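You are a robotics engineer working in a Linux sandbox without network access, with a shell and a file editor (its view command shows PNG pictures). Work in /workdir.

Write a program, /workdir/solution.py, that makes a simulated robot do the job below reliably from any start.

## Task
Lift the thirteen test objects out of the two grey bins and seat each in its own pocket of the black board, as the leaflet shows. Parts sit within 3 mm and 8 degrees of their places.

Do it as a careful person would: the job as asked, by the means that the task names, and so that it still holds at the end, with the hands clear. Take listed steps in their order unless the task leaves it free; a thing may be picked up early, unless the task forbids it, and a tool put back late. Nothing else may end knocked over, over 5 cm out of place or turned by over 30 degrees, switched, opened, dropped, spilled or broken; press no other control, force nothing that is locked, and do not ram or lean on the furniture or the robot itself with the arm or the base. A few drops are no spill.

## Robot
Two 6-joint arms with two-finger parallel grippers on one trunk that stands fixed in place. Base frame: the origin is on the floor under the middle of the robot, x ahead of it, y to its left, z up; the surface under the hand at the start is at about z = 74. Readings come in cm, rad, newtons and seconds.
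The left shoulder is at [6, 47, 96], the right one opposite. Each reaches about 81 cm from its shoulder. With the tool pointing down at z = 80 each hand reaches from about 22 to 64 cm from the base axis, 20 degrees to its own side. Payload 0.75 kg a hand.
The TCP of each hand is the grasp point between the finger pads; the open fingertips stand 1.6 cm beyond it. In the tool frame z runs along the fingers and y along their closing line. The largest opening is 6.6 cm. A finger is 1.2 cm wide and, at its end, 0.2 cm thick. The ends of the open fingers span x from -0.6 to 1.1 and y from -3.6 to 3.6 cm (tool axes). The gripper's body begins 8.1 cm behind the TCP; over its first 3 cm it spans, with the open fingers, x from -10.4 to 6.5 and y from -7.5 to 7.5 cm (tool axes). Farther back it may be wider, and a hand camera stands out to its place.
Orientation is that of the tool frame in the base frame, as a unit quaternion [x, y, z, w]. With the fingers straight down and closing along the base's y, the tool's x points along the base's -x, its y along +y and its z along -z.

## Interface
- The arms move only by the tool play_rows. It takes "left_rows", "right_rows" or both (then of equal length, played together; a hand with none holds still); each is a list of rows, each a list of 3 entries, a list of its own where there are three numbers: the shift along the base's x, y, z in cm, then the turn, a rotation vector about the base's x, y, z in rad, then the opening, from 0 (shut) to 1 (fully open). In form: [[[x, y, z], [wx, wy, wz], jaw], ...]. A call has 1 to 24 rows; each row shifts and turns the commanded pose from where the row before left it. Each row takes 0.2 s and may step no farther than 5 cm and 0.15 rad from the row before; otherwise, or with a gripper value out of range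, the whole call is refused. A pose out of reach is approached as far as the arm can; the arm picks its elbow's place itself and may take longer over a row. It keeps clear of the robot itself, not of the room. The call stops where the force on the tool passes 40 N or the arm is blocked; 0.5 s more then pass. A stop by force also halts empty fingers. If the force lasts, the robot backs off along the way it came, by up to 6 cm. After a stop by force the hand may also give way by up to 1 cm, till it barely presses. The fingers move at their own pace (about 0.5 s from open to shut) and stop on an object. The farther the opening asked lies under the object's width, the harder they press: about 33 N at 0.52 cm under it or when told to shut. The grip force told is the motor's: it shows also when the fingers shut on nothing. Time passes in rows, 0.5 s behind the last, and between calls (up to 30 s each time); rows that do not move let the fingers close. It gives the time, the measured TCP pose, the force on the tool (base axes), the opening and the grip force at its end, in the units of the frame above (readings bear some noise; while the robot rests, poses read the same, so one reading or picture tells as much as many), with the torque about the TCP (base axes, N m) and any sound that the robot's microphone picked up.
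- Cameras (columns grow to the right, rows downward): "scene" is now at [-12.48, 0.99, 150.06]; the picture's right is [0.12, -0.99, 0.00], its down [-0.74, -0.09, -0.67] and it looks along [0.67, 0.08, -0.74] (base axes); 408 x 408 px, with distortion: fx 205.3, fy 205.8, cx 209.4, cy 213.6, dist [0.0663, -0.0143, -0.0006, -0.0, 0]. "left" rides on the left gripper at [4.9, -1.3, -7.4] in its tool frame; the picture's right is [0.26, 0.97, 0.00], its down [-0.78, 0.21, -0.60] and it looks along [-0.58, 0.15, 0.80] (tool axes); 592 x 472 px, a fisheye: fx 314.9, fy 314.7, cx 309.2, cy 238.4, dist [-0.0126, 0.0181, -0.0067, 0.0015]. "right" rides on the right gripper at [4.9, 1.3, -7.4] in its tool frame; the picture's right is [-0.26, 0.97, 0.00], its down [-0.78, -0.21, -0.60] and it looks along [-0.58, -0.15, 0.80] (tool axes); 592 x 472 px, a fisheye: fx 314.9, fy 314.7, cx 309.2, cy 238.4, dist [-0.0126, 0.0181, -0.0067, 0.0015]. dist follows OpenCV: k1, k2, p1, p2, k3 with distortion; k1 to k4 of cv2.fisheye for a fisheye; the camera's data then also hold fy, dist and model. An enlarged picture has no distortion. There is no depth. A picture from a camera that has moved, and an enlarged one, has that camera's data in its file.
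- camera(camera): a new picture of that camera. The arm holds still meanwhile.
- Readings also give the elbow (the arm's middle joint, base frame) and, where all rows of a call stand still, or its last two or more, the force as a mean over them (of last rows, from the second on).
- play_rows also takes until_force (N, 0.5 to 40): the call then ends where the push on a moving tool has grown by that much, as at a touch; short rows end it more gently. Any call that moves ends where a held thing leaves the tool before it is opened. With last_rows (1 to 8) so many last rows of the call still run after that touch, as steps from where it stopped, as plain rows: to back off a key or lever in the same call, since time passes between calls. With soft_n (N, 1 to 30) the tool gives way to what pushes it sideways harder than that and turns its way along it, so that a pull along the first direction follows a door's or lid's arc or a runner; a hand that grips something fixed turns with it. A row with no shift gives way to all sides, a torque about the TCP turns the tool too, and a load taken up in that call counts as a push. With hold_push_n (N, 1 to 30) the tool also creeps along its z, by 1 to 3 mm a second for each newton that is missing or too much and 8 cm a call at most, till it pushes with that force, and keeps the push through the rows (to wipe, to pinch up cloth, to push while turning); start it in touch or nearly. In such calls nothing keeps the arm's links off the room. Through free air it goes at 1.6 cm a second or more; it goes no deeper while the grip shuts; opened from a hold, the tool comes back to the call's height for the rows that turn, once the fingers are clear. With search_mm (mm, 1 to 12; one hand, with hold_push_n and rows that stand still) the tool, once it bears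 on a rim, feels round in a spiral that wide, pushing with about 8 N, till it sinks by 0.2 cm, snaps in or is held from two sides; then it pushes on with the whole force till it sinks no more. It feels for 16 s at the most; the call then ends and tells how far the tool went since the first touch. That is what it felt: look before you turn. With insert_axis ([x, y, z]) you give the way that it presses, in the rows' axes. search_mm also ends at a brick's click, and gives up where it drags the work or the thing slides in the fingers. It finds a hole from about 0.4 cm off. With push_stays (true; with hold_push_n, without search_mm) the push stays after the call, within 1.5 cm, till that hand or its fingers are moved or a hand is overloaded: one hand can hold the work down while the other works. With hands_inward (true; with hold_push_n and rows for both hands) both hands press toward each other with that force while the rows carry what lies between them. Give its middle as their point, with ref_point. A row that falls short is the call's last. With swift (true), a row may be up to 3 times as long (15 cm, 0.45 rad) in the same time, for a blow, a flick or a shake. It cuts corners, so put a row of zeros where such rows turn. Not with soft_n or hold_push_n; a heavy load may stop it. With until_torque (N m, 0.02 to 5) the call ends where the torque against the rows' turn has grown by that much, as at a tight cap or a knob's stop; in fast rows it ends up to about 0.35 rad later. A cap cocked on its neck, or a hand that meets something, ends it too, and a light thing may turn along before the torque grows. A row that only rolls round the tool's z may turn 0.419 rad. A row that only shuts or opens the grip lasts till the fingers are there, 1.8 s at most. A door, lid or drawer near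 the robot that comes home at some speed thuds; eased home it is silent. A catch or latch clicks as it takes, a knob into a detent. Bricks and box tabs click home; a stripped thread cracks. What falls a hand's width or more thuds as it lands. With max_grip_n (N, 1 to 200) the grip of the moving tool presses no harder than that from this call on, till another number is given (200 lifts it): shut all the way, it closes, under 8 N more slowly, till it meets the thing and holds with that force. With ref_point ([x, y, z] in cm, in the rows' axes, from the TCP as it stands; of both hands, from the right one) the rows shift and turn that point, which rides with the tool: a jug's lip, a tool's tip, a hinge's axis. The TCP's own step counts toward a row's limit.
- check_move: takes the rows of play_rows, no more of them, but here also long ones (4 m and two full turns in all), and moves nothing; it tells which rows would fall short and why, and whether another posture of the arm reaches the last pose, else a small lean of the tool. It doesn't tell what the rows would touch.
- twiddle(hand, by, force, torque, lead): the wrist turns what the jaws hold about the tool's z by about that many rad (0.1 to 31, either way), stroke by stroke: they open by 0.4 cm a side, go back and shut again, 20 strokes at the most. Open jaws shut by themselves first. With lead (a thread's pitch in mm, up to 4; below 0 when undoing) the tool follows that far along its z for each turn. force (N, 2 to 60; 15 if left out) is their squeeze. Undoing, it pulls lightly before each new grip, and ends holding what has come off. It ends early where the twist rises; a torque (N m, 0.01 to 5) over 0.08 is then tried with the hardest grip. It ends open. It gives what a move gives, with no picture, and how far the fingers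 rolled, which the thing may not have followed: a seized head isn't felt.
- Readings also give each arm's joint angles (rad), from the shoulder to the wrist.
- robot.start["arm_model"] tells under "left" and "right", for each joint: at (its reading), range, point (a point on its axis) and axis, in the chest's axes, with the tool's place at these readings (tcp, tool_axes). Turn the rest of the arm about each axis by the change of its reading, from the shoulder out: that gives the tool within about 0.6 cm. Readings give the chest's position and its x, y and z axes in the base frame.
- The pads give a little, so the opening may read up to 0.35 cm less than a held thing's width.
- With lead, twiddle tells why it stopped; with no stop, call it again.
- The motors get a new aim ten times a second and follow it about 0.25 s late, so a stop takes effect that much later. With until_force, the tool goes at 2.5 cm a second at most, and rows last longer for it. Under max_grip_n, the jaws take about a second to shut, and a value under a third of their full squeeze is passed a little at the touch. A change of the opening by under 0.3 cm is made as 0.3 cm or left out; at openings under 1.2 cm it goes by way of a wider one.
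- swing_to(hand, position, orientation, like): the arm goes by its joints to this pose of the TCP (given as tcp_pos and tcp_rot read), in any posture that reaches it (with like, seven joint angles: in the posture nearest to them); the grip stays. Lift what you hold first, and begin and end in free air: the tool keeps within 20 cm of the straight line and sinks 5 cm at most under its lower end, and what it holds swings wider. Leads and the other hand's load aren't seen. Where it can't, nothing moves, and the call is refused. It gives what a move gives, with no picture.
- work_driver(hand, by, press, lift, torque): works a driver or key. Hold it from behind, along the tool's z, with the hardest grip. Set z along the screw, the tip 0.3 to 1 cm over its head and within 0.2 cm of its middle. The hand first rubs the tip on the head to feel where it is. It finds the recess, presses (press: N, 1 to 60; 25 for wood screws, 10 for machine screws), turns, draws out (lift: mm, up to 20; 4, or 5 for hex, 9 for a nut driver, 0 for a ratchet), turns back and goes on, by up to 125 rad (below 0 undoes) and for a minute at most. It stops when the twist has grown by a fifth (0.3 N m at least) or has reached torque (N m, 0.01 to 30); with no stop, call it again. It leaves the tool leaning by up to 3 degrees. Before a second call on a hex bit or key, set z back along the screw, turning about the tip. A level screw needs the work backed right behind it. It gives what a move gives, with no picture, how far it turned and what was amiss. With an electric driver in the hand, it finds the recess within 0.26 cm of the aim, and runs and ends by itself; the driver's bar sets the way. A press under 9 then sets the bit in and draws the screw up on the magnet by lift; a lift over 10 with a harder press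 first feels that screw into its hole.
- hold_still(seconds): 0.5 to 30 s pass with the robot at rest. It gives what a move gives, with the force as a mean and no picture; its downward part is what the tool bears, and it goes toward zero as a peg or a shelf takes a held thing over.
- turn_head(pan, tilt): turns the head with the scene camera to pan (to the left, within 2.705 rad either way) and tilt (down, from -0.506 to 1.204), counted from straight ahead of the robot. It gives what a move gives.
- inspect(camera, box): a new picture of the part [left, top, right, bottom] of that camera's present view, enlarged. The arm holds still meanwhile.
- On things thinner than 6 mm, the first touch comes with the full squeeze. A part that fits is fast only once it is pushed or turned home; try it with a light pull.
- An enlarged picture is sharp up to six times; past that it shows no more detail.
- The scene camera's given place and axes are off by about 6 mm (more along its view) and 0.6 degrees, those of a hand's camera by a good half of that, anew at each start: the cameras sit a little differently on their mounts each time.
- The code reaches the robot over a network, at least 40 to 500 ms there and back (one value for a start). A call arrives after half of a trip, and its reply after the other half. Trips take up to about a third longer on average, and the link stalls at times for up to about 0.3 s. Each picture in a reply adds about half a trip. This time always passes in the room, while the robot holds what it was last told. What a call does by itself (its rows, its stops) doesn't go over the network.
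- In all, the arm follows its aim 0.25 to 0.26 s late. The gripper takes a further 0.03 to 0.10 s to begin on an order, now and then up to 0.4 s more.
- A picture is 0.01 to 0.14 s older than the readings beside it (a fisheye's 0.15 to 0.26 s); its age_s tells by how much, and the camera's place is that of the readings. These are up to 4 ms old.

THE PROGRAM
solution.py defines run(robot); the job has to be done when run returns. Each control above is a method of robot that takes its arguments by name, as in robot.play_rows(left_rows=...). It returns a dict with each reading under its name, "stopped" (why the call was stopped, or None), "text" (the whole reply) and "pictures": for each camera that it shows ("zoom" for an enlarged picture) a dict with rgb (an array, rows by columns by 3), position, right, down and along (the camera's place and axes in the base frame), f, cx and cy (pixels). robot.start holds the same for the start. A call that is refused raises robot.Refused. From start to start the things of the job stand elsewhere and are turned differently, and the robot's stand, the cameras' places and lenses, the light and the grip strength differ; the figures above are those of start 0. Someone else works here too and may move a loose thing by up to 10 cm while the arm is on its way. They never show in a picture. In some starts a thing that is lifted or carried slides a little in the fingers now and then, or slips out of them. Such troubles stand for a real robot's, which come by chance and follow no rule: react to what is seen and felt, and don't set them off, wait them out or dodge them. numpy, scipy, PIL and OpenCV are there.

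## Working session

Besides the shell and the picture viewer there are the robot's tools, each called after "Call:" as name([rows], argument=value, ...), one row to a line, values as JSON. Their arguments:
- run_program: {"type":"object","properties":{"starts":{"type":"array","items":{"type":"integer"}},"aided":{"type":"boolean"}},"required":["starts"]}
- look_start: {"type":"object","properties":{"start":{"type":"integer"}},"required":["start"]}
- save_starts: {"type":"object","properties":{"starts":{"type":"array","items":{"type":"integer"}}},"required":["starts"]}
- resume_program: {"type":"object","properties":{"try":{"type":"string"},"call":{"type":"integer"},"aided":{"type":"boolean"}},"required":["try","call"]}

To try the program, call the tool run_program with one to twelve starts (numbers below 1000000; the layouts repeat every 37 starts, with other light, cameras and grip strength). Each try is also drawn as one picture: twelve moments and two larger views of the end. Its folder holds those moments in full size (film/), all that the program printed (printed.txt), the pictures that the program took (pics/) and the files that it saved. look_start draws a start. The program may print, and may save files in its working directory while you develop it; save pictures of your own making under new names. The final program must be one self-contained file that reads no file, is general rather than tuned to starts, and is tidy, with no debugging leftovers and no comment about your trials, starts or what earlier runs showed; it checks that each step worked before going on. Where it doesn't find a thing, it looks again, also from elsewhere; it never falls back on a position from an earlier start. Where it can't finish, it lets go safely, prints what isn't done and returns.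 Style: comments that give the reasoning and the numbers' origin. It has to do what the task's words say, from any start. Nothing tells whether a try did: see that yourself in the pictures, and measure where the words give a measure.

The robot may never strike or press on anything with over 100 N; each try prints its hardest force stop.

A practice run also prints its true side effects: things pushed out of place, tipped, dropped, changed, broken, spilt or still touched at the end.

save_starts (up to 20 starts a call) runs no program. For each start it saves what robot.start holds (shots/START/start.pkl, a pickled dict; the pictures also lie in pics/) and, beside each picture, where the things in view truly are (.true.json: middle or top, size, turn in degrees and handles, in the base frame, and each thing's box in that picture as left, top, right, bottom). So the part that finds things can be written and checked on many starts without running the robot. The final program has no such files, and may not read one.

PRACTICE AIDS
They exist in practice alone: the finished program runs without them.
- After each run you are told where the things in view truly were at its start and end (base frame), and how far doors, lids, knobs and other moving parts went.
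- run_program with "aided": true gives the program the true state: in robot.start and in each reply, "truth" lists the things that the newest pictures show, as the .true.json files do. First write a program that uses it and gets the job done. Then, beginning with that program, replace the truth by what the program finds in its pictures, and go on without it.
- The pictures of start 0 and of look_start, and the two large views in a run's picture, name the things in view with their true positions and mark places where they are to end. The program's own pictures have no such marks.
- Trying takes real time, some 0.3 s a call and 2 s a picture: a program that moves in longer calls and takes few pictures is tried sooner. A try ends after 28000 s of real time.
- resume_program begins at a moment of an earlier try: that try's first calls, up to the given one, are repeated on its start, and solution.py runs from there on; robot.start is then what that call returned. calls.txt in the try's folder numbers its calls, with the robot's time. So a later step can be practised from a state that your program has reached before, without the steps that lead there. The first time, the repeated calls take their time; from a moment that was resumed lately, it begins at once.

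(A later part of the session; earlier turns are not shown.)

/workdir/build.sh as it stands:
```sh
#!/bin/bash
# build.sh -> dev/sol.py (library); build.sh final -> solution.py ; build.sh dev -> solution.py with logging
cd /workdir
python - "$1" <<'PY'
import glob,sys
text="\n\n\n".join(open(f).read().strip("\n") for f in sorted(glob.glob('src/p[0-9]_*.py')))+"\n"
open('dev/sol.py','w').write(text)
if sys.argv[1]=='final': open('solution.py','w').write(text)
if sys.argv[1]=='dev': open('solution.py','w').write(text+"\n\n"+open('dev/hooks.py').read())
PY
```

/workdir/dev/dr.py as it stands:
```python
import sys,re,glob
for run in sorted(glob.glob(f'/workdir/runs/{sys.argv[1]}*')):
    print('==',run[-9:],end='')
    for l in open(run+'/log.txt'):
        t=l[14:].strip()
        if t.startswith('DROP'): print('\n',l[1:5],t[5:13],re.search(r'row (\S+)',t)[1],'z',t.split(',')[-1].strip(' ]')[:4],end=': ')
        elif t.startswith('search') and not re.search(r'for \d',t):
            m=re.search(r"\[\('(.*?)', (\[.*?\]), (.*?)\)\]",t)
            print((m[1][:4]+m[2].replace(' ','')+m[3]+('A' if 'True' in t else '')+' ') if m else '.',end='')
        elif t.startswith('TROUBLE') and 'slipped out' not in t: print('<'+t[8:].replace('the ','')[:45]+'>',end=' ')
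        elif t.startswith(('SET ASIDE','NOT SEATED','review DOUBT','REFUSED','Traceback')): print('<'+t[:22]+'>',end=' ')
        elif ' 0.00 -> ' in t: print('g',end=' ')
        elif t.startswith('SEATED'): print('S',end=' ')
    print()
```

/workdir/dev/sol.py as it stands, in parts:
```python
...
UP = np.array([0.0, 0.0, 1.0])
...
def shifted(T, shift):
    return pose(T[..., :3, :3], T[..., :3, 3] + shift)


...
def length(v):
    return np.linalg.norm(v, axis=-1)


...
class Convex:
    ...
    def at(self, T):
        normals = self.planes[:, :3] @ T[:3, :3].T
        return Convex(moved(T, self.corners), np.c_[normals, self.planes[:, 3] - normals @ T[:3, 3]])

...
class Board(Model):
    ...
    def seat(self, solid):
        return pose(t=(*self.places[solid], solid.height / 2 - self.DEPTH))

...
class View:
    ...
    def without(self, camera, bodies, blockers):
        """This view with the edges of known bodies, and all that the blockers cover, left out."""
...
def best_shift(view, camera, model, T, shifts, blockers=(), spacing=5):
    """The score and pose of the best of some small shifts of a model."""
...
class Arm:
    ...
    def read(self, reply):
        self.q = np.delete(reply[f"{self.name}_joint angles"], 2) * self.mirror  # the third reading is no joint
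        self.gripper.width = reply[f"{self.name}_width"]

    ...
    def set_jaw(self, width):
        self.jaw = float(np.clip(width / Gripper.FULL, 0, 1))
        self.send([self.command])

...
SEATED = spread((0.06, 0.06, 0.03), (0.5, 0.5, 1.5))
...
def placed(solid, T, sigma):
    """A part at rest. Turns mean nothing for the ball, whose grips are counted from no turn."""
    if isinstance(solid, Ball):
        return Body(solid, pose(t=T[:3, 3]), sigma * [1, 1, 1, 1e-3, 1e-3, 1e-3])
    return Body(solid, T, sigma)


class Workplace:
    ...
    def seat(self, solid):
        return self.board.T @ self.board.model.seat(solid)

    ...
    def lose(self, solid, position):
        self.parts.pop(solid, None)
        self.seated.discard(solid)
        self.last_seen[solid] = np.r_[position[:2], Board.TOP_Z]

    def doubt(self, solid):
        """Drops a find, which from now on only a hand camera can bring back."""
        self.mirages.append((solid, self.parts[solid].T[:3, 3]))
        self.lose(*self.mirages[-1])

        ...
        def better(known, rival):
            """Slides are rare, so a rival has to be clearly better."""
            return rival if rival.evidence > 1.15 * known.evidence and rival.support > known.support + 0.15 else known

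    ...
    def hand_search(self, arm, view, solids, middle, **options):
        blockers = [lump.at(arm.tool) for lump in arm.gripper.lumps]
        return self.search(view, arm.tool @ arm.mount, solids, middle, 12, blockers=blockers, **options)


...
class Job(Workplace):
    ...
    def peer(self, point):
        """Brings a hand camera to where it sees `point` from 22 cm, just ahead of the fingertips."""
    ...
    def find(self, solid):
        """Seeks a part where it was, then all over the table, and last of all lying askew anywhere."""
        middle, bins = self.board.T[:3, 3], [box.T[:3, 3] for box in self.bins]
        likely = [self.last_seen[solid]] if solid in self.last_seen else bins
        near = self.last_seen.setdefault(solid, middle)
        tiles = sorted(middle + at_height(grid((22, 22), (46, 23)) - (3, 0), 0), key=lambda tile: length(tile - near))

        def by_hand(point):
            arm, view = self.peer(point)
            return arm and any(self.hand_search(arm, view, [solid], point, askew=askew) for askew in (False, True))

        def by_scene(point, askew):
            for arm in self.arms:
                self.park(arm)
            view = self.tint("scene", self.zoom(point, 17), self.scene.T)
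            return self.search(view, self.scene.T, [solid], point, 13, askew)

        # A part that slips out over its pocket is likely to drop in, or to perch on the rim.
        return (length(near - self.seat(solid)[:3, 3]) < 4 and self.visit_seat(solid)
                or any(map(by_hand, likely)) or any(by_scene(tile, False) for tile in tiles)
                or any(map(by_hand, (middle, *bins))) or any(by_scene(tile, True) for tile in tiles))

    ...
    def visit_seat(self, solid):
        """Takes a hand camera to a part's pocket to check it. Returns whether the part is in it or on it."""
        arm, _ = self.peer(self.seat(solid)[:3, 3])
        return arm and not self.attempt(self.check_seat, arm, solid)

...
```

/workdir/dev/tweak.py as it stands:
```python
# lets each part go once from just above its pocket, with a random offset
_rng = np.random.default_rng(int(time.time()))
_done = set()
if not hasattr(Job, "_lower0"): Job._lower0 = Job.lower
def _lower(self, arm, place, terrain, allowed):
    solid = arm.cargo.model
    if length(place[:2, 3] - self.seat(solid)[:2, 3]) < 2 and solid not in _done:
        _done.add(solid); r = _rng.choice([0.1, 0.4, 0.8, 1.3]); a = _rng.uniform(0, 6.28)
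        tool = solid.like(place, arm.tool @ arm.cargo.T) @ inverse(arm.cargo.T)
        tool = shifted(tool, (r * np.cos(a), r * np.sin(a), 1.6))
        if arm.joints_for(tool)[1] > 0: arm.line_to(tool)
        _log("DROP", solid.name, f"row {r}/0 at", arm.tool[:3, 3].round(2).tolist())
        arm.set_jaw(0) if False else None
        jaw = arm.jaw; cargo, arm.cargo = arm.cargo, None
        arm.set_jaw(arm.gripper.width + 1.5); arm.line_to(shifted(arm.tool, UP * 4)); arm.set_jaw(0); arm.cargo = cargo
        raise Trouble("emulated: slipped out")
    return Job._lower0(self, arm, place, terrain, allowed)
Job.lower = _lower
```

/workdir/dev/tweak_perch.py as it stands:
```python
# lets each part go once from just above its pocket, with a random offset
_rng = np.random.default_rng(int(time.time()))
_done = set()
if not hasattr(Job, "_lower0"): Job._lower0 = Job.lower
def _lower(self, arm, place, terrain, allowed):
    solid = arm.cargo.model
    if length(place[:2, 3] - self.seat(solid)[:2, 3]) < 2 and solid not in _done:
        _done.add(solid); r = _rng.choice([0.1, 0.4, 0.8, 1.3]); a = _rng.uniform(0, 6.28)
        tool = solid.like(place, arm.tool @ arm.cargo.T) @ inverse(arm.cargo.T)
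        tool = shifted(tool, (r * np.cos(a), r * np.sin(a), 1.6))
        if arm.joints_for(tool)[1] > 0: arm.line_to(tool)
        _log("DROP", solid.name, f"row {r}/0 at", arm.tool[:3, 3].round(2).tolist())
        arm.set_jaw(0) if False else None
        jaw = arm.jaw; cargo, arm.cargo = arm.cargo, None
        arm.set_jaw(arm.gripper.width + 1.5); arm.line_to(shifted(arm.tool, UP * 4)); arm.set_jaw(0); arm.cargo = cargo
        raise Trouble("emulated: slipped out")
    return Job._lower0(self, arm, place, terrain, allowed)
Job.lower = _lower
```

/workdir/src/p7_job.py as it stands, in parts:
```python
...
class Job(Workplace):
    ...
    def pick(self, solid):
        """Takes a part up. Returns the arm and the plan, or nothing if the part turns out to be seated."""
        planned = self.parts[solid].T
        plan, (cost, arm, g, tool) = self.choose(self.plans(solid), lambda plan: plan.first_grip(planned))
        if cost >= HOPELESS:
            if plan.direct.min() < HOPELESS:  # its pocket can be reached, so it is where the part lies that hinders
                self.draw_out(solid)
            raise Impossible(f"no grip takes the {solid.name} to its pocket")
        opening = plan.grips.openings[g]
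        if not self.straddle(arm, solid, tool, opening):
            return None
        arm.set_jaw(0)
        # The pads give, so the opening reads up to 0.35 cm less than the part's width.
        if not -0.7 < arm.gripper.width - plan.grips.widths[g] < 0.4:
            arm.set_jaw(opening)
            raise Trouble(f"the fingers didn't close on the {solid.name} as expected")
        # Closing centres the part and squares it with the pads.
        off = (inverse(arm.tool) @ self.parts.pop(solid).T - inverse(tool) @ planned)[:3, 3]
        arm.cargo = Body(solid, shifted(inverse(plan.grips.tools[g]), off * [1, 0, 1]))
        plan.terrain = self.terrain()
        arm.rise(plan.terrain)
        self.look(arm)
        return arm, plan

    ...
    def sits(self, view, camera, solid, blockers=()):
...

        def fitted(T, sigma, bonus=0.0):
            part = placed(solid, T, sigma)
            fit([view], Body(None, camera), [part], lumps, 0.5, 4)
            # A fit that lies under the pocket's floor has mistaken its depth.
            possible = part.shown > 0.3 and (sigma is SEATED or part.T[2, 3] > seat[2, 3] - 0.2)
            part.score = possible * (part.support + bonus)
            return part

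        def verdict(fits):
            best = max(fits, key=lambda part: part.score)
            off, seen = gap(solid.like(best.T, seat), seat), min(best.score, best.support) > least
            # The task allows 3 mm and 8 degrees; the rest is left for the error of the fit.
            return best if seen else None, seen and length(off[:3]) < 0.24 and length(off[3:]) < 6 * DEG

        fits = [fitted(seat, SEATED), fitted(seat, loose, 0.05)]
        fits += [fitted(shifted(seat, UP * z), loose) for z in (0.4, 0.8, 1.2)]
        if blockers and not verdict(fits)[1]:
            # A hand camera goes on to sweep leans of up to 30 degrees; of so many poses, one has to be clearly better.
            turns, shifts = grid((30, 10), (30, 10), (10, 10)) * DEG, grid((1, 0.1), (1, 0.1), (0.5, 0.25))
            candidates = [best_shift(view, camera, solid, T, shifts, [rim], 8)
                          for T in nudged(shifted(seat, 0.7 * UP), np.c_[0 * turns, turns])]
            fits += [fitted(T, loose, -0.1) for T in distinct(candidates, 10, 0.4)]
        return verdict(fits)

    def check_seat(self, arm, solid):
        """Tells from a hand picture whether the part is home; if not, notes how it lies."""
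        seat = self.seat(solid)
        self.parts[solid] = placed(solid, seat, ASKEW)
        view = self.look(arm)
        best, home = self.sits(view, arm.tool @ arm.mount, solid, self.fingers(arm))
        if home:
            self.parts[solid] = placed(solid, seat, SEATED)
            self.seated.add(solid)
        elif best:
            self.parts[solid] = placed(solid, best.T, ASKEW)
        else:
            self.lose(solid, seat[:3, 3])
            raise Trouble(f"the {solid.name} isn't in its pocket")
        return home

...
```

```bash
cd /workdir; python - <<'E'
def sub(f,a,b):
    s=open(f).read(); assert s.count(a)==1,(f,a,s.count(a)); open(f,'w').write(s.replace(a,b))
f='src/p7_job.py'
sub(f,'''        def fitted(T, sigma, bonus=0.0):
            part = placed(solid, T, sigma)
''','''        def fitted(view, T, sigma, bonus=0.0):
            part = placed(solid, T, sigma)
''')
sub(f,'''        fits = [fitted(seat, SEATED), fitted(seat, loose, 0.05)]
        fits += [fitted(shifted(seat, UP * z), loose) for z in (0.4, 0.8, 1.2)]
''','''        fits = [fitted(view, seat, SEATED), fitted(view, seat, loose, 0.05)]
        fits += [fitted(view, shifted(seat, UP * z), loose) for z in (0.4, 0.8, 1.2)]
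''')
sub(f,'''            candidates = [best_shift(view, camera, solid, T, shifts, [rim], 8)
''','''            rest = view.without(camera, [self.board], [lump.at(camera) for lump in blockers])
            candidates = [best_shift(rest, camera, solid, T, shifts, [rim], 8)
''')
sub(f,'''[fitted(T, loose, -0.1) for T''','''[fitted(rest, T, loose, -0.1) for T''')
sub(f,'''            arm.set_jaw(opening)
            raise Trouble''','''            arm.set_jaw(opening)
            self.doubt(solid)
            raise Trouble''')
E
./build.sh; cd dev; (python ep.py 024_start1000 024_start1001 024_start1002 024_start1003 024_start1004 024_start1005 031_start1015 031_start1039 > /tmp/a.txt & python ep3.py 032_start1019 032_start1020 032_start1021 > /tmp/b.txt; wait); cut -c1-140 /tmp/a.txt | grep -v ">.55 0"; cat /tmp/b.txt | sed 's/ False//; s/ [0-9.]*s$//'
```

```text
rubber slab      30 home 0 >.55 1 [(0.92, False, 0.33, 0.15, '1039', 116), (0, False)]
wooden spool     30 home 0 >.55 1 [(1, False, 0.46, 0.69, '1005', 88), (0, False)]
steel cylinder   30 home 0 >.55 4 [(1, False, 0.8, 0.58, '1015', 370), (0.95, False, 0.46, 1.08, '1015', 243)]
1019 20 oval blo none | true ([62.5, -15.6, 76.7], 48)
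1019 48 oval blo sup 0.82 off [-0.   -0.24  0.51] tilt 9 | true ([62.1, -15.5, 76.1], 0)
1019 123 t-shaped sup 0.68 off [1.05 0.45 1.19] tilt 1 | true ([55.3, -4.6, 77.4], 0)
1019 141 wooden s none | true ([56.5, 1.9, 77.0], 66)
1019 208 rubber s sup 0.98 off [-0.74  1.05  1.1 ] tilt 1 | true ([47.2, -14.5, 77.2], 0)
1019 234 half-rou sup 0.79 off [-0.95 -0.87  0.32] tilt 18 | true ([46.7, -1.6, 77.4], 0)
1019 252 steel cy sup 1.00 off [0.94 1.02 0.53] tilt 1 | true ([48.6, 6.7, 78.2], 0)
1020 19 oval blo sup 0.80 off [ 0.24  0.48 -0.11] tilt 11 | true ([61.6, -15.1, 76.9], 78)
1020 38 triangle sup 0.97 off [0.97 0.19 0.99] tilt 1 | true ([62.6, -9.0, 77.4], 0)
1020 63 small sk none | true ([65.4, -0.7, 76.9], 115)
1020 71 small sk none | true ([65.4, -0.7, 76.9], 115)
1020 117 test bar sup 0.93 off [ 0.03 -0.51  0.59] tilt 17 | true ([55.0, -19.5, 76.7], 17)
1020 118 test bar sup 0.99 off [ 0.08 -0.51  0.56] tilt 16 | true ([55.0, -19.5, 76.7], 17)
1020 163 wooden s none | true ([53.8, 1.4, 77.0], 66)
1020 198 hexagon  sup 0.76 off [-0.35 -0.43  0.95] tilt 50 | true ([47.7, -9.0, 77.0], 57)
1020 228 steel cy sup 1.00 off [ 1.09 -0.02  1.14] tilt 3 | true ([49.1, 5.5, 78.2], 0)
1021 19 oval blo sup 0.84 off [-1.05 -0.17  1.07] tilt 40 | true ([61.5, -10.7, 76.8], 42)
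1021 52 small sk none | true ([62.4, 1.9, 77.1], 87)
1021 84 cross bl sup 0.82 off [-0.24  0.18  0.91] tilt 1 | true ([61.6, 10.8, 77.4], 0)
1021 101 test bar sup 0.87 off [0.04 0.23 0.54] tilt 14 | true ([55.0, -13.7, 76.7], 16)
1021 102 test bar sup 1.00 off [0.09 0.44 0.39] tilt 18 | true ([55.0, -13.7, 76.7], 16)
1021 129 t-shaped sup 0.80 off [-0.04 -0.39  0.66] tilt 21 | true ([54.2, -0.4, 76.9], 21)
1021 198 test cub sup 0.92 off [ 0.19 -0.02  0.31] tilt 22 | true ([55.1, 14.0, 76.7], 23)
1021 199 test cub sup 1.00 off [0.15 0.04 0.42] tilt 22 | true ([55.1, 14.0, 76.7], 23)
1021 219 rubber s none | true ([48.1, -11.1, 76.6], 16)
1021 227 rubber s sup 0.90 off [-0.15 -0.59  1.06] tilt 15 | true ([48.1, -11.1, 76.6], 16)
1021 253 hexagon  sup 0.81 off [-0.09 -0.07  0.92] tilt 31 | true ([48.0, -3.5, 77.1], 29)
1021 283 t-shaped sup 0.84 off [-0.05 -0.35  0.7 ] tilt 21 | true ([54.2, -0.4, 76.9], 21)
```

```bash
cd /workdir; python - <<'E'
def sub(f,a,b):
    s=open(f).read(); assert s.count(a)==1,(f,a,s.count(a)); open(f,'w').write(s.replace(a,b))
f='src/p7_job.py'
sub(f,'''        """Seeks a part where it was, then all over the table, and last of all lying askew anywhere."""''',
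'''        """Seeks a part where it was, then all over the table, and last of all lying askew anywhere.

        Near where it was it can be in its pocket, level or askew. These take turns at being tried first,
        so that a false find isn't simply made again."""''')
sub(f,'''
        def by_hand(point):
            arm, view = self.peer(point)
            return arm and any(self.hand_search(arm, view, [solid], point, askew=askew) for askew in (False, True))
''','''        first = ("pocket", "level", "askew")[sum(other is solid for other, _ in self.mirages) % 3]

        def by_hand(point):
            arm, view = self.peer(point)
            return arm and any(self.hand_search(arm, view, [solid], point, askew=askew)
                               for askew in ((True, False) if first == "askew" else (False, True)))
''')
sub(f,'''        # A part that slips out over its pocket is likely to drop in, or to perch on the rim.
        return (length(near - self.seat(solid)[:3, 3]) < 4 and self.visit_seat(solid)
''','''        return (first == "pocket" and length(near - self.seat(solid)[:3, 3]) < 4 and self.visit_seat(solid)
''')
E
sed -i 's/r = _rng.choice(\[0.1, 0.4, 0.8, 1.3\])/r = _rng.choice([0.5, 0.7, 0.9, 1.2])/' dev/tweak_perch.py; cp dev/tweak_perch.py dev/tweak.py; ./build.sh dev; awk 'length>120' dev/sol.py
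```

```text
(no output)
```

Call:
run_program(starts=[1020,1021,1022], aided=true)

```text
start 1020: the program ran to its end; ended at 2103 s after 881 calls; force stops 0; side effects: none; picture: runs/033_start1020/film.png
truly, at the start (base frame, cm): cross block middle [61.4, -34.2, 76.0], turned -5.0 degrees; small skittle middle [46.6, 20.1, 77.6], turned 16.0 degrees; triangle block middle [54.6, -37.5, 76.0], turned -126.0 degrees; oval block middle [52.8, 35.4, 75.9], turned 9.0 degrees; test cube middle [61.5, -45.6, 76.0], turned -84.0 degrees; wooden spool middle [46.3, -45.7, 76.6], turned -148.0 degrees; t-shaped block middle [52.7, 20.9, 76.0], turned 133.0 degrees; wooden ball middle [59.1, 28.5, 76.5], turned 162.0 degrees; test bar middle [51.9, -30.8, 75.9], turned -20.0 degrees; steel cylinder middle [50.0, 27.2, 76.8], turned 102.0 degrees; half-round block middle [62.8, 21.3, 76.0], turned -53.0 degrees; hexagon block middle [60.1, 35.5, 76.1], turned 150.0 degrees; rubber slab middle [66.0, -42.6, 75.8], turned 101.0 degrees
truly, at the end (base frame, cm): cross block middle [62.0, 5.5, 76.2], turned 90.0 degrees; small skittle middle [62.1, -1.5, 77.8], turned -30.0 degrees; triangle block middle [61.7, -9.1, 76.2], turned 151.0 degrees; oval block middle [67.8, -12.2, 75.5], turned 52.0 degrees; test cube middle [54.9, 8.9, 76.2], turned 71.0 degrees; wooden spool middle [55.0, 2.1, 76.8], turned 170.0 degrees; t-shaped block middle [54.2, -4.9, 76.2], turned -90.0 degrees; wooden ball middle [54.9, -12.1, 76.7], turned 52.0 degrees; test bar middle [55.1, -19.0, 76.1], turned 90.0 degrees; steel cylinder middle [48.0, 5.5, 77.0], turned -78.0 degrees; half-round block middle [48.2, -1.5, 76.2], turned -88.0 degrees; hexagon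 block middle [48.0, -8.5, 76.3], turned -28.0 degrees; rubber slab middle [47.9, -15.6, 76.0], turned 89.0 degrees
Not done: the oval block isn't in its pocket (no grip takes the oval block to its pocket).

start 1021: the program ran to its end; ended at 2143 s after 815 calls; force stops 0; side effects: none; picture: runs/033_start1021/film.png
truly, at the start (base frame, cm): cross block middle [63.4, -32.1, 76.0], turned -45.0 degrees; small skittle middle [57.5, 31.2, 77.6], turned 41.0 degrees; triangle block middle [47.7, -33.5, 76.0], turned 25.0 degrees; oval block middle [46.8, 33.7, 75.9], turned -5.0 degrees; test cube middle [55.9, -32.9, 76.0], turned -131.0 degrees; wooden spool middle [45.3, -40.8, 76.6], turned 172.0 degrees; t-shaped block middle [47.8, 27.1, 76.0], turned 28.0 degrees; wooden ball middle [65.5, 42.0, 76.5], turned 65.0 degrees; test bar middle [46.5, -27.0, 75.9], turned 178.0 degrees; steel cylinder middle [58.7, 26.2, 76.8], turned 35.0 degrees; half-round block middle [65.0, 34.3, 76.0], turned -82.0 degrees; hexagon block middle [48.8, 41.9, 76.1], turned -5.0 degrees; rubber slab middle [62.3, -39.7, 75.8], turned -124.0 degrees
truly, at the end (base frame, cm): cross block middle [62.0, 10.5, 76.2], turned -1.0 degrees; small skittle middle [62.0, 3.5, 77.8], turned 70.0 degrees; triangle block middle [61.7, -4.1, 76.2], turned 150.0 degrees; oval block middle [62.0, -10.6, 76.1], turned -88.0 degrees; test cube middle [55.1, 13.9, 76.2], turned -90.0 degrees; wooden spool middle [55.1, 7.1, 76.8], turned -20.0 degrees; t-shaped block middle [54.3, 0.0, 76.2], turned -90.0 degrees; wooden ball middle [55.1, -7.2, 76.7], turned -1.0 degrees; test bar middle [55.0, -14.1, 76.1], turned 90.0 degrees; steel cylinder middle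 [48.0, 10.5, 77.0], turned -116.0 degrees; half-round block middle [48.1, 3.5, 76.2], turned -90.0 degrees; hexagon block middle [48.0, -3.5, 76.3], turned 28.0 degrees; rubber slab middle [48.0, -10.5, 76.0], turned 90.0 degrees
All thirteen parts are seated.

start 1022: the program ran to its end; ended at 1909 s after 808 calls; force stops 0; side effects: none; picture: runs/033_start1022/film.png
truly, at the start (base frame, cm): cross block middle [57.7, -29.2, 76.0], turned 64.0 degrees; small skittle middle [58.3, 44.7, 77.6], turned 173.0 degrees; triangle block middle [48.0, -37.5, 76.0], turned 119.0 degrees; oval block middle [47.8, 38.0, 75.9], turned -47.0 degrees; test cube middle [63.7, -22.3, 76.0], turned -106.0 degrees; wooden spool middle [57.5, -22.3, 76.6], turned -77.0 degrees; t-shaped block middle [61.0, 34.9, 76.0], turned 5.0 degrees; wooden ball middle [54.6, 38.2, 76.5], turned -103.0 degrees; test bar middle [47.6, -24.5, 75.9], turned -139.0 degrees; steel cylinder middle [52.5, 28.4, 76.8], turned 143.0 degrees; half-round block middle [64.8, 42.5, 76.0], turned 166.0 degrees; hexagon block middle [51.0, 46.4, 76.1], turned -70.0 degrees; rubber slab middle [61.8, -36.3, 75.8], turned 151.0 degrees
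truly, at the end (base frame, cm): cross block middle [61.9, 15.4, 76.2], turned 180.0 degrees; small skittle middle [62.0, 8.5, 77.8], turned -165.0 degrees; triangle block middle [61.8, 0.9, 76.2], turned 150.0 degrees; oval block middle [62.0, -5.5, 76.1], turned -89.0 degrees; test cube middle [55.0, 19.1, 76.2], turned -27.0 degrees; wooden spool middle [55.0, 12.0, 76.8], turned 94.0 degrees; t-shaped block middle [54.2, 5.0, 76.2], turned -90.0 degrees; wooden ball middle [55.0, -1.8, 76.7], turned 159.0 degrees; test bar middle [55.0, -9.0, 76.1], turned 90.0 degrees; steel cylinder middle [48.0, 15.5, 77.0], turned 95.0 degrees; half-round block middle [48.2, 8.5, 76.2], turned -90.0 degrees; hexagon block middle [48.0, 1.6, 76.3], turned 91.0 degrees; rubber slab middle [48.1, -5.6, 76.0], turned 90.0 degrees
All thirteen parts are seated.
```

```bash
cd /workdir; python dev/dr.py 033 | sed -E "s/isn't in its pocket/notin/g; s/no grip takes/NG/g; s/ to its pocket//g; s/<NOT SEATED[^>]*>/<NS>/g; s/<grip planned[^>]*>/<replan>/g; s/<[a-z -]* notin>/<notin>/g; s/<[a-z -]* isn't where it was>/<gone>/g; s/<fingers didn't[^>]*>/<noclose>/g" | grep -v ': g S S\( g\)* *$' | cut -c1-210
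```

```text
== start1020g g 
   57 oval blo 0.7/0 z 79.5: g <NS> oval[68.3,-11.8,75.5]1.0 <replan> <NG oval block> oval[68.3,-11.8,75.5]1.0 g 
  140 small sk 0.5/0 z 79.6: g <NS> <notin> .smal[60.5,-2.4,77.8]0.38A g g S g g 
  225 cross bl 0.5/0 z 79.4: g <NS> <NS> g g S <NG oval block> oval[68.6,-11.6,75.1]1.0A g 
  291 test bar 0.5/0 z 79.9: g <NS> S g g 
  389 t-shaped 0.7/0 z 79.6: g <NS> g S g 
  436 wooden s 1.2/0 z 80.6: g <NS> <NS> g S g g 
  522 test cub 0.9/0 z 79.7: g <NS> g S g 
  574 rubber s 0.9/0 z 79.9: g <NS> <notin> rubb[49.1,-14.5,77.2]1.0 g S g 
  623 hexagon  0.7/0 z 79.9: g <NS> <NS> .<replan> g S g 
  678 half-rou 0.5/0 z 80.0: g <NS> g S g 
  731 steel cy 0.9/0 z 80.9: g <NS> stee[47.5,2.8,76.8]0.0 <replan> g stee[36.0,14.1,75.0]0.0 g S <review DOUBT test bar > <NS> <review DOUBT steel cyl> S <NG oval block> oval[68.3,-11.7,75.5]1.0 <NG oval block
== start1021t-sh[52.8,24.7,76.0]1.0 g g 
   56 oval blo 0.7/0 z 79.4: g <NS> <notin> .oval[60.7,-12.2,78.4]0.69A .<NG oval block> <NS> <notin> .oval[61.1,-11.8,78.0]0.73A g 
  167 cross bl 0.5/0 z 80.0: g <NS> <NS> g S <replan> ...<NG oval block> <NS> g 
  230 test bar 0.5/0 z 79.8: g <NS> <notin> .test[54.1,-14.7,76.8]0.59A g S g 
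  328 t-shaped 0.7/0 z 79.4: g <NS> g S g g 
  396 wooden s 1.2/0 z 81.1: g <NS> <NS> <replan> g S g g 
  472 test cub 0.9/0 z 79.9: g <NS> g S g 
  520 rubber s 0.9/0 z 80.1: g <NS> <notin> rubb[46.8,-11.1,76.5]-0.01 g S g 
  585 hexagon  0.7/0 z 79.8: g <NS> <NS> ..<replan> ...g <SET ASIDE hexagon bloc> hexa[37.2,-12.0,75.7]1.0 g S g 
  655 half-rou 0.5/0 z 79.6: g <NS> g S ..g 
  700 steel cy 0.9/0 z 80.5: g <NS> <notin> stee[46.1,9.0,76.8]-0.0 g <NS> stee[47.1,8.8,76.8]-0.0 <replan> g S <review DOUBT steel cyl> S <NS> g S <review DOUBT steel cyl> S 
== start1022g g 
   57 oval blo 0.7/0 z 79.7: g <NS> <NS> g S g g 
  201 cross bl 0.5/0 z 79.8: g <NS> g S g 
  246 test bar 0.5/0 z 79.5: g <NS> <NS> g S g 
  321 t-shaped 0.7/0 z 80.7: g <NS> <NS> g S g g 
  389 wooden s 1.2/0 z 81.2: g <NS> <NS> <notin> <NS> <NS> <notin> <NS> <NS> <notin> <NS> <NS> <notin> <NS> <NS> <notin> <NS> <NS> <notin> <NS> <NS> <notin> <NS> <NS> <notin> <NS> <NS> <notin> <NS> <NS> <notin>
  484 test cub 0.9/0 z 79.6: g <NS> g S <NS> <notin> <NS> .<gone> .wood[53.6,12.6,77.1]0.4A g S g 
  568 rubber s 0.9/0 z 79.6: g <NS> <notin> rubb[46.8,-4.5,76.5]-0.01 g S g 
  650 hexagon  0.7/0 z 80.1: g <NS> .<gone> .hexa[47.8,2.4,76.9]0.49A g S g g 
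  716 half-rou 0.5/0 z 79.8: g <NS> g S g 
  767 steel cy 0.9/0 z 80.9: g <NS> stee[46.2,16.1,76.8]-0.01 <replan> ..g S <review DOUBT steel cyl> S 
```

```bash
cd /workdir; python - <<'E'
def sub(f,a,b):
    s=open(f).read(); assert s.count(a)==1,(f,a,s.count(a)); open(f,'w').write(s.replace(a,b))
sub('src/p7_job.py','''            self.lose(solid, seat[:3, 3])
''','''            self.doubt(solid)
''')
E
rm dev/tweak.py; sed -n '/    # Checking\./,/    # The whole\./p' src/p7_job.py
```

```text
    # Checking.

    def sits(self, view, camera, solid, blockers=()):
        """Fits a part in its pocket, wedged in it or perched on it. Returns the fit, if any, and whether it is home."""
        seat, rim = self.seat(solid), self.board.model.rim.at(self.board.T)
        lumps = [lump for other, part in self.parts.items() if other is not solid for lump in part.lumps]
        lumps = [*blockers, *[lump.at(inverse(camera)) for lump in (rim, *lumps)]]
        # An empty pocket's edges can pass for half of a coloured part's, and for three quarters of a grey one's.
        least, loose = 0.55 if solid.coloured else 0.8, spread((0.15, 0.15, 0.25), 4)

        def fitted(view, T, sigma, bonus=0.0):
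            part = placed(solid, T, sigma)
            fit([view], Body(None, camera), [part], lumps, 0.5, 4)
            # A fit that lies under the pocket's floor has mistaken its depth.
            possible = part.shown > 0.3 and (sigma is SEATED or part.T[2, 3] > seat[2, 3] - 0.2)
            part.score = possible * (part.support + bonus)
            return part

        def verdict(fits):
            best = max(fits, key=lambda part: part.score)
            off, seen = gap(solid.like(best.T, seat), seat), min(best.score, best.support) > least
            # The task allows 3 mm and 8 degrees; the rest is left for the error of the fit.
            return best if seen else None, seen and length(off[:3]) < 0.24 and length(off[3:]) < 6 * DEG

        fits = [fitted(view, seat, SEATED), fitted(view, seat, loose, 0.05)]
        fits += [fitted(view, shifted(seat, UP * z), loose) for z in (0.4, 0.8, 1.2)]
        if blockers and not verdict(fits)[1]:
            # A hand camera goes on to sweep leans of up to 30 degrees; of so many poses, one has to be clearly better.
            turns, shifts = grid((30, 10), (30, 10), (10, 10)) * DEG, grid((1, 0.1), (1, 0.1), (0.5, 0.25))
            rest = view.without(camera, [self.board], [lump.at(camera) for lump in blockers])
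            candidates = [best_shift(rest, camera, solid, T, shifts, [rim], 8)
                          for T in nudged(shifted(seat, 0.7 * UP), np.c_[0 * turns, turns])]
            fits += [fitted(rest, T, loose, -0.1) for T in distinct(candidates, 10, 0.4)]
        return verdict(fits)

    def check_seat(self, arm, solid):
        """Tells from a hand picture whether the part is home; if not, notes how it lies."""
        seat = self.seat(solid)
        self.parts[solid] = placed(solid, seat, ASKEW)
        view = self.look(arm)
        best, home = self.sits(view, arm.tool @ arm.mount, solid, self.fingers(arm))
        if home:
            self.parts[solid] = placed(solid, seat, SEATED)
            self.seated.add(solid)
        elif best:
            self.parts[solid] = placed(solid, best.T, ASKEW)
        else:
            self.doubt(solid)
            raise Trouble(f"the {solid.name} isn't in its pocket")
        return home

    def visit_seat(self, solid):
        """Takes a hand camera to a part's pocket to check it. Returns whether the part is in it or on it."""
        arm, _ = self.peer(self.seat(solid)[:3, 3])
        return arm and not self.attempt(self.check_seat, arm, solid)

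    def review(self):
        """Goes over the whole board, by the scene camera and by hand where that leaves a doubt."""
        for arm in self.arms:
            self.park(arm)
        view = self.zoom(self.board.T[:3, 3], 20)
        for solid in [solid for solid in SOLIDS if solid in self.seated]:
            if not self.sits(view, self.scene.T, solid)[1]:
                self.seated.discard(solid)
                self.visit_seat(solid)

    # The whole.
```

```bash
cd /workdir; python - <<'E'
def sub(f,a,b):
    s=open(f).read(); assert s.count(a)==1,(f,a,s.count(a)); open(f,'w').write(s.replace(a,b))
f='src/p7_job.py'
sub(f,'''        def fitted(view, T, sigma, bonus=0.0):
            part = placed(solid, T, sigma)
''','''        def fitted(view, T, sigma, credit=0.0):
            """A fit, scored by its support and a credit for being likely or unlikely beforehand."""
            part = placed(solid, T, sigma)
''')
sub(f,"(part.support + bonus)","(part.support + credit)")
sub(f,'''            # A hand camera goes on to sweep leans of up to 30 degrees; of so many poses, one has to be clearly better.
''','''            # A hand camera is near enough to sweep leans of up to 30 degrees, with the pocket's own edges left out.
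''')
E
./build.sh dev; awk 'length>120' dev/sol.py; ls dev/tweak.py
```

```text
ls: cannot access 'dev/tweak.py': No such file or directory
```

Call:
run_program(starts=[1023,1024,1025,1039,1043,1046,1047,1037])

```text
start 1023: the program ran to its end; ended at 1072 s after 486 calls; force stops 0; side effects: none; picture: runs/034_start1023/film.png
truly, at the start (base frame, cm): cross block middle [60.6, -28.1, 76.0], turned 14.0 degrees; small skittle middle [63.3, 41.9, 77.6], turned 153.0 degrees; triangle block middle [44.5, -34.0, 76.0], turned 104.0 degrees; oval block middle [56.4, 33.0, 75.9], turned 19.0 degrees; test cube middle [62.6, -21.5, 76.0], turned -176.0 degrees; wooden spool middle [50.5, -35.0, 76.6], turned -76.0 degrees; t-shaped block middle [45.3, 33.1, 76.0], turned -14.0 degrees; wooden ball middle [52.4, 39.4, 76.5], turned -79.0 degrees; test bar middle [50.0, -23.4, 75.9], turned 32.0 degrees; steel cylinder middle [46.9, 27.6, 76.8], turned -140.0 degrees; half-round block middle [64.4, 32.9, 76.0], turned -126.0 degrees; hexagon block middle [46.2, 46.3, 76.1], turned 118.0 degrees; rubber slab middle [58.9, -36.0, 75.8], turned -136.0 degrees
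truly, at the end (base frame, cm): cross block middle [62.0, 15.5, 76.2], turned -1.0 degrees; small skittle middle [62.0, 8.5, 77.8], turned 93.0 degrees; triangle block middle [61.6, 0.9, 76.2], turned 150.0 degrees; oval block middle [62.1, -5.5, 76.1], turned -90.0 degrees; test cube middle [55.0, 19.0, 76.2], turned -1.0 degrees; wooden spool middle [55.0, 12.0, 76.8], turned 3.0 degrees; t-shaped block middle [54.1, 5.0, 76.2], turned -89.0 degrees; wooden ball middle [55.0, -2.1, 76.7], turned -129.0 degrees; test bar middle [55.0, -9.0, 76.1], turned 91.0 degrees; steel cylinder middle [48.0, 15.5, 77.0], turned -31.0 degrees; half-round block middle [48.1, 8.4, 76.2], turned -91.0 degrees; hexagon block middle [48.0, 1.6, 76.3], turned 91.0 degrees; rubber slab middle [47.9, -5.6, 76.0], turned -90.0 degrees
All thirteen parts are seated.

start 1024: the program ran to its end; ended at 1258 s after 517 calls; force stops 0; side effects: none; picture: runs/034_start1024/film.png
truly, at the start (base frame, cm): cross block middle [62.4, -25.4, 76.0], turned -67.0 degrees; small skittle middle [63.7, 50.8, 77.6], turned 169.0 degrees; triangle block middle [60.4, -32.2, 76.0], turned 85.0 degrees; oval block middle [54.8, 46.8, 75.9], turned -110.0 degrees; test cube middle [53.9, -18.3, 76.0], turned -14.0 degrees; wooden spool middle [47.1, -23.8, 76.6], turned 104.0 degrees; t-shaped block middle [64.6, 35.4, 76.0], turned 149.0 degrees; wooden ball middle [54.7, 37.6, 76.5], turned 50.0 degrees; test bar middle [47.0, -14.7, 75.9], turned 101.0 degrees; steel cylinder middle [46.7, 35.4, 76.8], turned -81.0 degrees; half-round block middle [61.4, 44.3, 76.0], turned 163.0 degrees; hexagon block middle [47.6, 46.2, 76.1], turned -80.0 degrees; rubber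 slab middle [60.7, -16.6, 75.8], turned 164.0 degrees
truly, at the end (base frame, cm): cross block middle [62.0, 20.5, 76.2], turned 90.0 degrees; small skittle middle [61.9, 13.5, 77.8], turned 160.0 degrees; triangle block middle [61.6, 7.1, 76.2], turned 30.0 degrees; oval block middle [62.0, -0.5, 76.1], turned 90.0 degrees; test cube middle [55.0, 24.0, 76.2], turned 0.0 degrees; wooden spool middle [55.0, 17.1, 76.8], turned -85.0 degrees; t-shaped block middle [54.3, 10.0, 76.2], turned -90.0 degrees; wooden ball middle [55.1, 2.9, 76.7], turned -11.0 degrees; test bar middle [55.0, -4.0, 76.1], turned 91.0 degrees; steel cylinder middle [48.0, 20.5, 77.0], turned -50.0 degrees; half-round block middle [48.1, 13.6, 76.2], turned -91.0 degrees; hexagon block middle [47.9, 6.5, 76.3], turned -150.0 degrees; rubber slab middle [47.9, -0.4, 76.0], turned -90.0 degrees
All thirteen parts are seated.

start 1025: the program ran to its end; ended at 949 s after 460 calls; force stops 0; side effects: none; picture: runs/034_start1025/film.png
truly, at the start (base frame, cm): cross block middle [64.4, -33.6, 76.0], turned -108.0 degrees; small skittle middle [47.0, 45.5, 77.6], turned 75.0 degrees; triangle block middle [50.7, -28.8, 76.0], turned -126.0 degrees; oval block middle [51.9, 33.5, 75.9], turned 0.0 degrees; test cube middle [61.3, -25.8, 76.0], turned -6.0 degrees; wooden spool middle [46.6, -37.8, 76.6], turned -131.0 degrees; t-shaped block middle [61.9, 31.9, 76.0], turned -119.0 degrees; wooden ball middle [58.7, 46.5, 76.5], turned -149.0 degrees; test bar middle [49.8, -21.6, 75.9], turned 180.0 degrees; steel cylinder middle [50.1, 28.2, 76.8], turned 153.0 degrees; half-round block middle [59.8, 38.9, 76.0], turned 98.0 degrees; hexagon block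 middle [51.9, 39.6, 76.1], turned 29.0 degrees; rubber slab middle [58.0, -31.6, 75.8], turned -59.0 degrees
truly, at the end (base frame, cm): cross block middle [62.1, 15.4, 76.2], turned 0.0 degrees; small skittle middle [62.0, 8.5, 77.8], turned 125.0 degrees; triangle block middle [61.6, 1.0, 76.2], turned 149.0 degrees; oval block middle [62.0, -5.5, 76.1], turned 90.0 degrees; test cube middle [55.0, 19.1, 76.2], turned 90.0 degrees; wooden spool middle [55.0, 12.1, 76.8], turned -161.0 degrees; t-shaped block middle [54.2, 4.9, 76.2], turned -90.0 degrees; wooden ball middle [55.0, -1.9, 76.7], turned 97.0 degrees; test bar middle [55.0, -9.1, 76.1], turned -90.0 degrees; steel cylinder middle [47.9, 15.6, 77.0], turned 154.0 degrees; half-round block middle [48.2, 8.5, 76.2], turned -90.0 degrees; hexagon block middle [48.0, 1.6, 76.3], turned -30.0 degrees; rubber slab middle [47.9, -5.5, 76.0], turned 90.0 degrees
All thirteen parts are seated.

start 1039: the program ran to its end; ended at 1165 s after 483 calls; force stops 0; side effects: none; picture: runs/034_start1039/film.png
truly, at the start (base frame, cm): cross block middle [49.4, -16.3, 76.0], turned 73.0 degrees; small skittle middle [62.6, 41.4, 77.6], turned 174.0 degrees; triangle block middle [51.9, -24.9, 76.0], turned -80.0 degrees; oval block middle [56.7, 45.3, 75.9], turned -112.0 degrees; test cube middle [59.8, -23.6, 76.0], turned -179.0 degrees; wooden spool middle [49.4, -31.0, 76.6], turned -81.0 degrees; t-shaped block middle [56.7, 38.2, 76.0], turned 125.0 degrees; wooden ball middle [50.1, 37.0, 76.5], turned 176.0 degrees; test bar middle [57.8, -15.6, 75.9], turned 43.0 degrees; steel cylinder middle [44.2, 36.4, 76.8], turned 115.0 degrees; half-round block middle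 [64.2, 34.6, 76.0], turned -20.0 degrees; hexagon block middle [50.6, 51.4, 76.1], turned 83.0 degrees; rubber slab middle [55.4, -32.3, 75.8], turned -158.0 degrees
truly, at the end (base frame, cm): cross block middle [62.1, 20.5, 76.2], turned 90.0 degrees; small skittle middle [62.0, 13.5, 77.8], turned 112.0 degrees; triangle block middle [61.6, 7.0, 76.2], turned 30.0 degrees; oval block middle [62.0, -0.6, 76.1], turned 89.0 degrees; test cube middle [54.9, 24.0, 76.2], turned 0.0 degrees; wooden spool middle [54.9, 17.0, 76.8], turned 38.0 degrees; t-shaped block middle [54.1, 10.0, 76.2], turned -90.0 degrees; wooden ball middle [55.0, 3.1, 76.7], turned 115.0 degrees; test bar middle [55.0, -4.1, 76.1], turned 90.0 degrees; steel cylinder middle [48.0, 20.5, 77.0], turned 115.0 degrees; half-round block middle [48.1, 13.6, 76.2], turned -90.0 degrees; hexagon block middle [48.0, 6.6, 76.3], turned -31.0 degrees; rubber slab middle [48.0, -0.4, 76.0], turned -90.0 degrees
All thirteen parts are seated.

start 1043: the program ran to its end; ended at 967 s after 456 calls; force stops 0; side effects: none; picture: runs/034_start1043/film.png
truly, at the start (base frame, cm): cross block middle [62.2, -26.3, 76.0], turned 159.0 degrees; small skittle middle [52.0, 34.3, 77.6], turned 105.0 degrees; triangle block middle [46.5, -18.3, 76.0], turned -86.0 degrees; oval block middle [48.8, 45.7, 75.9], turned 127.0 degrees; test cube middle [56.8, -14.7, 76.0], turned 84.0 degrees; wooden spool middle [52.8, -22.1, 76.6], turned -29.0 degrees; t-shaped block middle [62.2, 36.2, 76.0], turned -48.0 degrees; wooden ball middle [56.4, 47.2, 76.5], turned -120.0 degrees; test bar middle [45.4, -26.1, 75.9], turned -136.0 degrees; steel cylinder middle [43.7, 33.3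, 76.8], turned 129.0 degrees; half-round block middle [63.3, 43.6, 76.0], turned -55.0 degrees; hexagon block middle [64.2, 50.5, 76.1], turned -56.0 degrees; rubber slab middle [53.9, -31.1, 75.8], turned 38.0 degrees
truly, at the end (base frame, cm): cross block middle [61.9, 20.6, 76.2], turned -90.0 degrees; small skittle middle [61.9, 13.5, 77.8], turned 155.0 degrees; triangle block middle [62.6, 6.6, 76.2], turned -90.0 degrees; oval block middle [62.0, -0.5, 76.1], turned 90.0 degrees; test cube middle [55.0, 24.0, 76.2], turned -180.0 degrees; wooden spool middle [54.9, 17.0, 76.8], turned 52.0 degrees; t-shaped block middle [54.2, 10.1, 76.2], turned -90.0 degrees; wooden ball middle [55.0, 3.0, 76.7], turned -102.0 degrees; test bar middle [55.0, -4.0, 76.1], turned 91.0 degrees; steel cylinder middle [48.0, 20.6, 77.0], turned 148.0 degrees; half-round block middle [48.1, 13.6, 76.2], turned -90.0 degrees; hexagon block middle [47.9, 6.5, 76.3], turned -30.0 degrees; rubber slab middle [48.0, -0.5, 76.0], turned 89.0 degrees
All thirteen parts are seated.

start 1046: the program ran to its end; ended at 1132 s after 512 calls; force stops 0; side effects: none; picture: runs/034_start1046/film.png
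truly, at the start (base frame, cm): cross block middle [61.9, -22.0, 76.0], turned -126.0 degrees; small skittle middle [63.7, 49.1, 77.6], turned -70.0 degrees; triangle block middle [53.1, -29.2, 76.0], turned -129.0 degrees; oval block middle [49.7, 31.4, 75.9], turned 138.0 degrees; test cube middle [70.1, -22.4, 76.0], turned 144.0 degrees; wooden spool middle [64.5, -29.9, 76.6], turned 47.0 degrees; t-shaped block middle [56.5, 32.7, 76.0], turned 68.0 degrees; wooden ball middle [56.7, 39.2, 76.5], turned -91.0 degrees; test bar middle [51.4, -20.2, 75.9], turned -121.0 degrees; steel cylinder middle [64.2, 32.9, 76.8], turned -170.0 degrees; half-round block middle [67.7, 43.3, 76.0], turned 119.0 degrees; hexagon block middle [54.1, 45.4, 76.1], turned -103.0 degrees; rubber slab middle [60.1, -36.6, 75.8], turned -8.0 degrees
truly, at the end (base frame, cm): cross block middle [67.0, 15.5, 76.2], turned 0.0 degrees; small skittle middle [67.0, 8.5, 77.8], turned 160.0 degrees; triangle block middle [67.6, 1.5, 76.2], turned -91.0 degrees; oval block middle [67.1, -5.6, 76.1], turned 88.0 degrees; test cube middle [60.0, 19.0, 76.2], turned 179.0 degrees; wooden spool middle [60.0, 12.0, 76.8], turned 126.0 degrees; t-shaped block middle [59.1, 5.1, 76.2], turned -90.0 degrees; wooden ball middle [59.9, -2.0, 76.7], turned -86.0 degrees; test bar middle [59.9, -9.0, 76.1], turned 90.0 degrees; steel cylinder middle [53.0, 15.5, 77.0], turned -141.0 degrees; half-round block middle [53.1, 8.6, 76.2], turned -91.0 degrees; hexagon block middle [53.0, 1.6, 76.3], turned -90.0 degrees; rubber slab middle [53.0, -5.6, 76.0], turned 90.0 degrees
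All thirteen parts are seated.

start 1047: the program ran to its end; ended at 1000 s after 488 calls; force stops 0; side effects: none; picture: runs/034_start1047/film.png
truly, at the start (base frame, cm): cross block middle [65.0, -34.9, 76.0], turned 99.0 degrees; small skittle middle [62.6, 27.2, 77.6], turned 131.0 degrees; triangle block middle [63.8, -48.3, 76.0], turned -2.0 degrees; oval block middle [49.3, 38.1, 75.9], turned -165.0 degrees; test cube middle [59.1, -31.4, 76.0], turned -70.0 degrees; wooden spool middle [60.9, -42.5, 76.6], turned -159.0 degrees; t-shaped block middle [48.3, 30.8, 76.0], turned 6.0 degrees; wooden ball middle [44.2, 23.4, 76.5], turned 28.0 degrees; test bar middle [51.1, -42.3, 75.9], turned -158.0 degrees; steel cylinder middle [56.0, 21.2, 76.8], turned 70.0 degrees; half-round block middle [55.6, 27.2, 76.0], turned 8.0 degrees; hexagon block middle [59.3, 38.1, 76.1], turned -167.0 degrees; rubber slab middle [53.0, -33.0, 75.8], turned 131.0 degrees
truly, at the end (base frame, cm): cross block middle [61.9, 5.6, 76.2], turned 90.0 degrees; small skittle middle [61.9, -1.5, 77.8], turned 178.0 degrees; triangle block middle [61.6, -9.1, 76.2], turned 149.0 degrees; oval block middle [62.0, -15.5, 76.1], turned 91.0 degrees; test cube middle [55.0, 9.0, 76.2], turned 90.0 degrees; wooden spool middle [54.9, 2.0, 76.8], turned -159.0 degrees; t-shaped block middle [54.1, -5.1, 76.2], turned -90.0 degrees; wooden ball middle [55.0, -12.0, 76.7], turned -50.0 degrees; test bar middle [55.0, -19.0, 76.1], turned -90.0 degrees; steel cylinder middle [48.0, 5.5, 77.0], turned 70.0 degrees; half-round block middle [48.1, -1.4, 76.2], turned -90.0 degrees; hexagon block middle [48.1, -8.4, 76.3], turned 90.0 degrees; rubber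 slab middle [48.0, -15.5, 76.0], turned -90.0 degrees
All thirteen parts are seated.

start 1037: the program ran to its end; ended at 991 s after 473 calls; force stops 0; side effects: none; picture: runs/034_start1037/film.png
truly, at the start (base frame, cm): cross block middle [62.0, -31.9, 76.0], turned -63.0 degrees; small skittle middle [53.3, 28.4, 77.6], turned 1.0 degrees; triangle block middle [49.9, -28.9, 76.0], turned -117.0 degrees; oval block middle [46.3, 33.0, 75.9], turned -34.0 degrees; test cube middle [60.4, -22.3, 76.0], turned -25.0 degrees; wooden spool middle [51.7, -37.3, 76.6], turned 78.0 degrees; t-shaped block middle [52.9, 34.5, 76.0], turned -90.0 degrees; wooden ball middle [65.9, 45.5, 76.5], turned -158.0 degrees; test bar middle [49.7, -22.5, 75.9], turned -19.0 degrees; steel cylinder middle [57.9, 37.9, 76.8], turned 66.0 degrees; half-round block middle [57.0, 44.2, 76.0], turned -69.0 degrees; hexagon block middle [48.7, 44.7, 76.1], turned 31.0 degrees; rubber slab middle [55.3, -27.6, 75.8], turned -88.0 degrees
truly, at the end (base frame, cm): cross block middle [62.0, 15.6, 76.2], turned 1.0 degrees; small skittle middle [62.0, 8.5, 77.8], turned 51.0 degrees; triangle block middle [62.6, 1.6, 76.2], turned -90.0 degrees; oval block middle [62.0, -5.4, 76.1], turned -90.0 degrees; test cube middle [55.0, 19.0, 76.2], turned 0.0 degrees; wooden spool middle [55.0, 12.0, 76.8], turned 144.0 degrees; t-shaped block middle [54.2, 4.9, 76.2], turned -90.0 degrees; wooden ball middle [55.0, -2.0, 76.7], turned 151.0 degrees; test bar middle [55.1, -8.9, 76.1], turned 90.0 degrees; steel cylinder middle [48.0, 15.5, 77.0], turned 15.0 degrees; half-round block middle [48.1, 8.6, 76.2], turned -90.0 degrees; hexagon block middle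 [48.0, 1.4, 76.3], turned 90.0 degrees; rubber slab middle [48.0, -5.5, 76.0], turned -91.0 degrees
All thirteen parts are seated.
```

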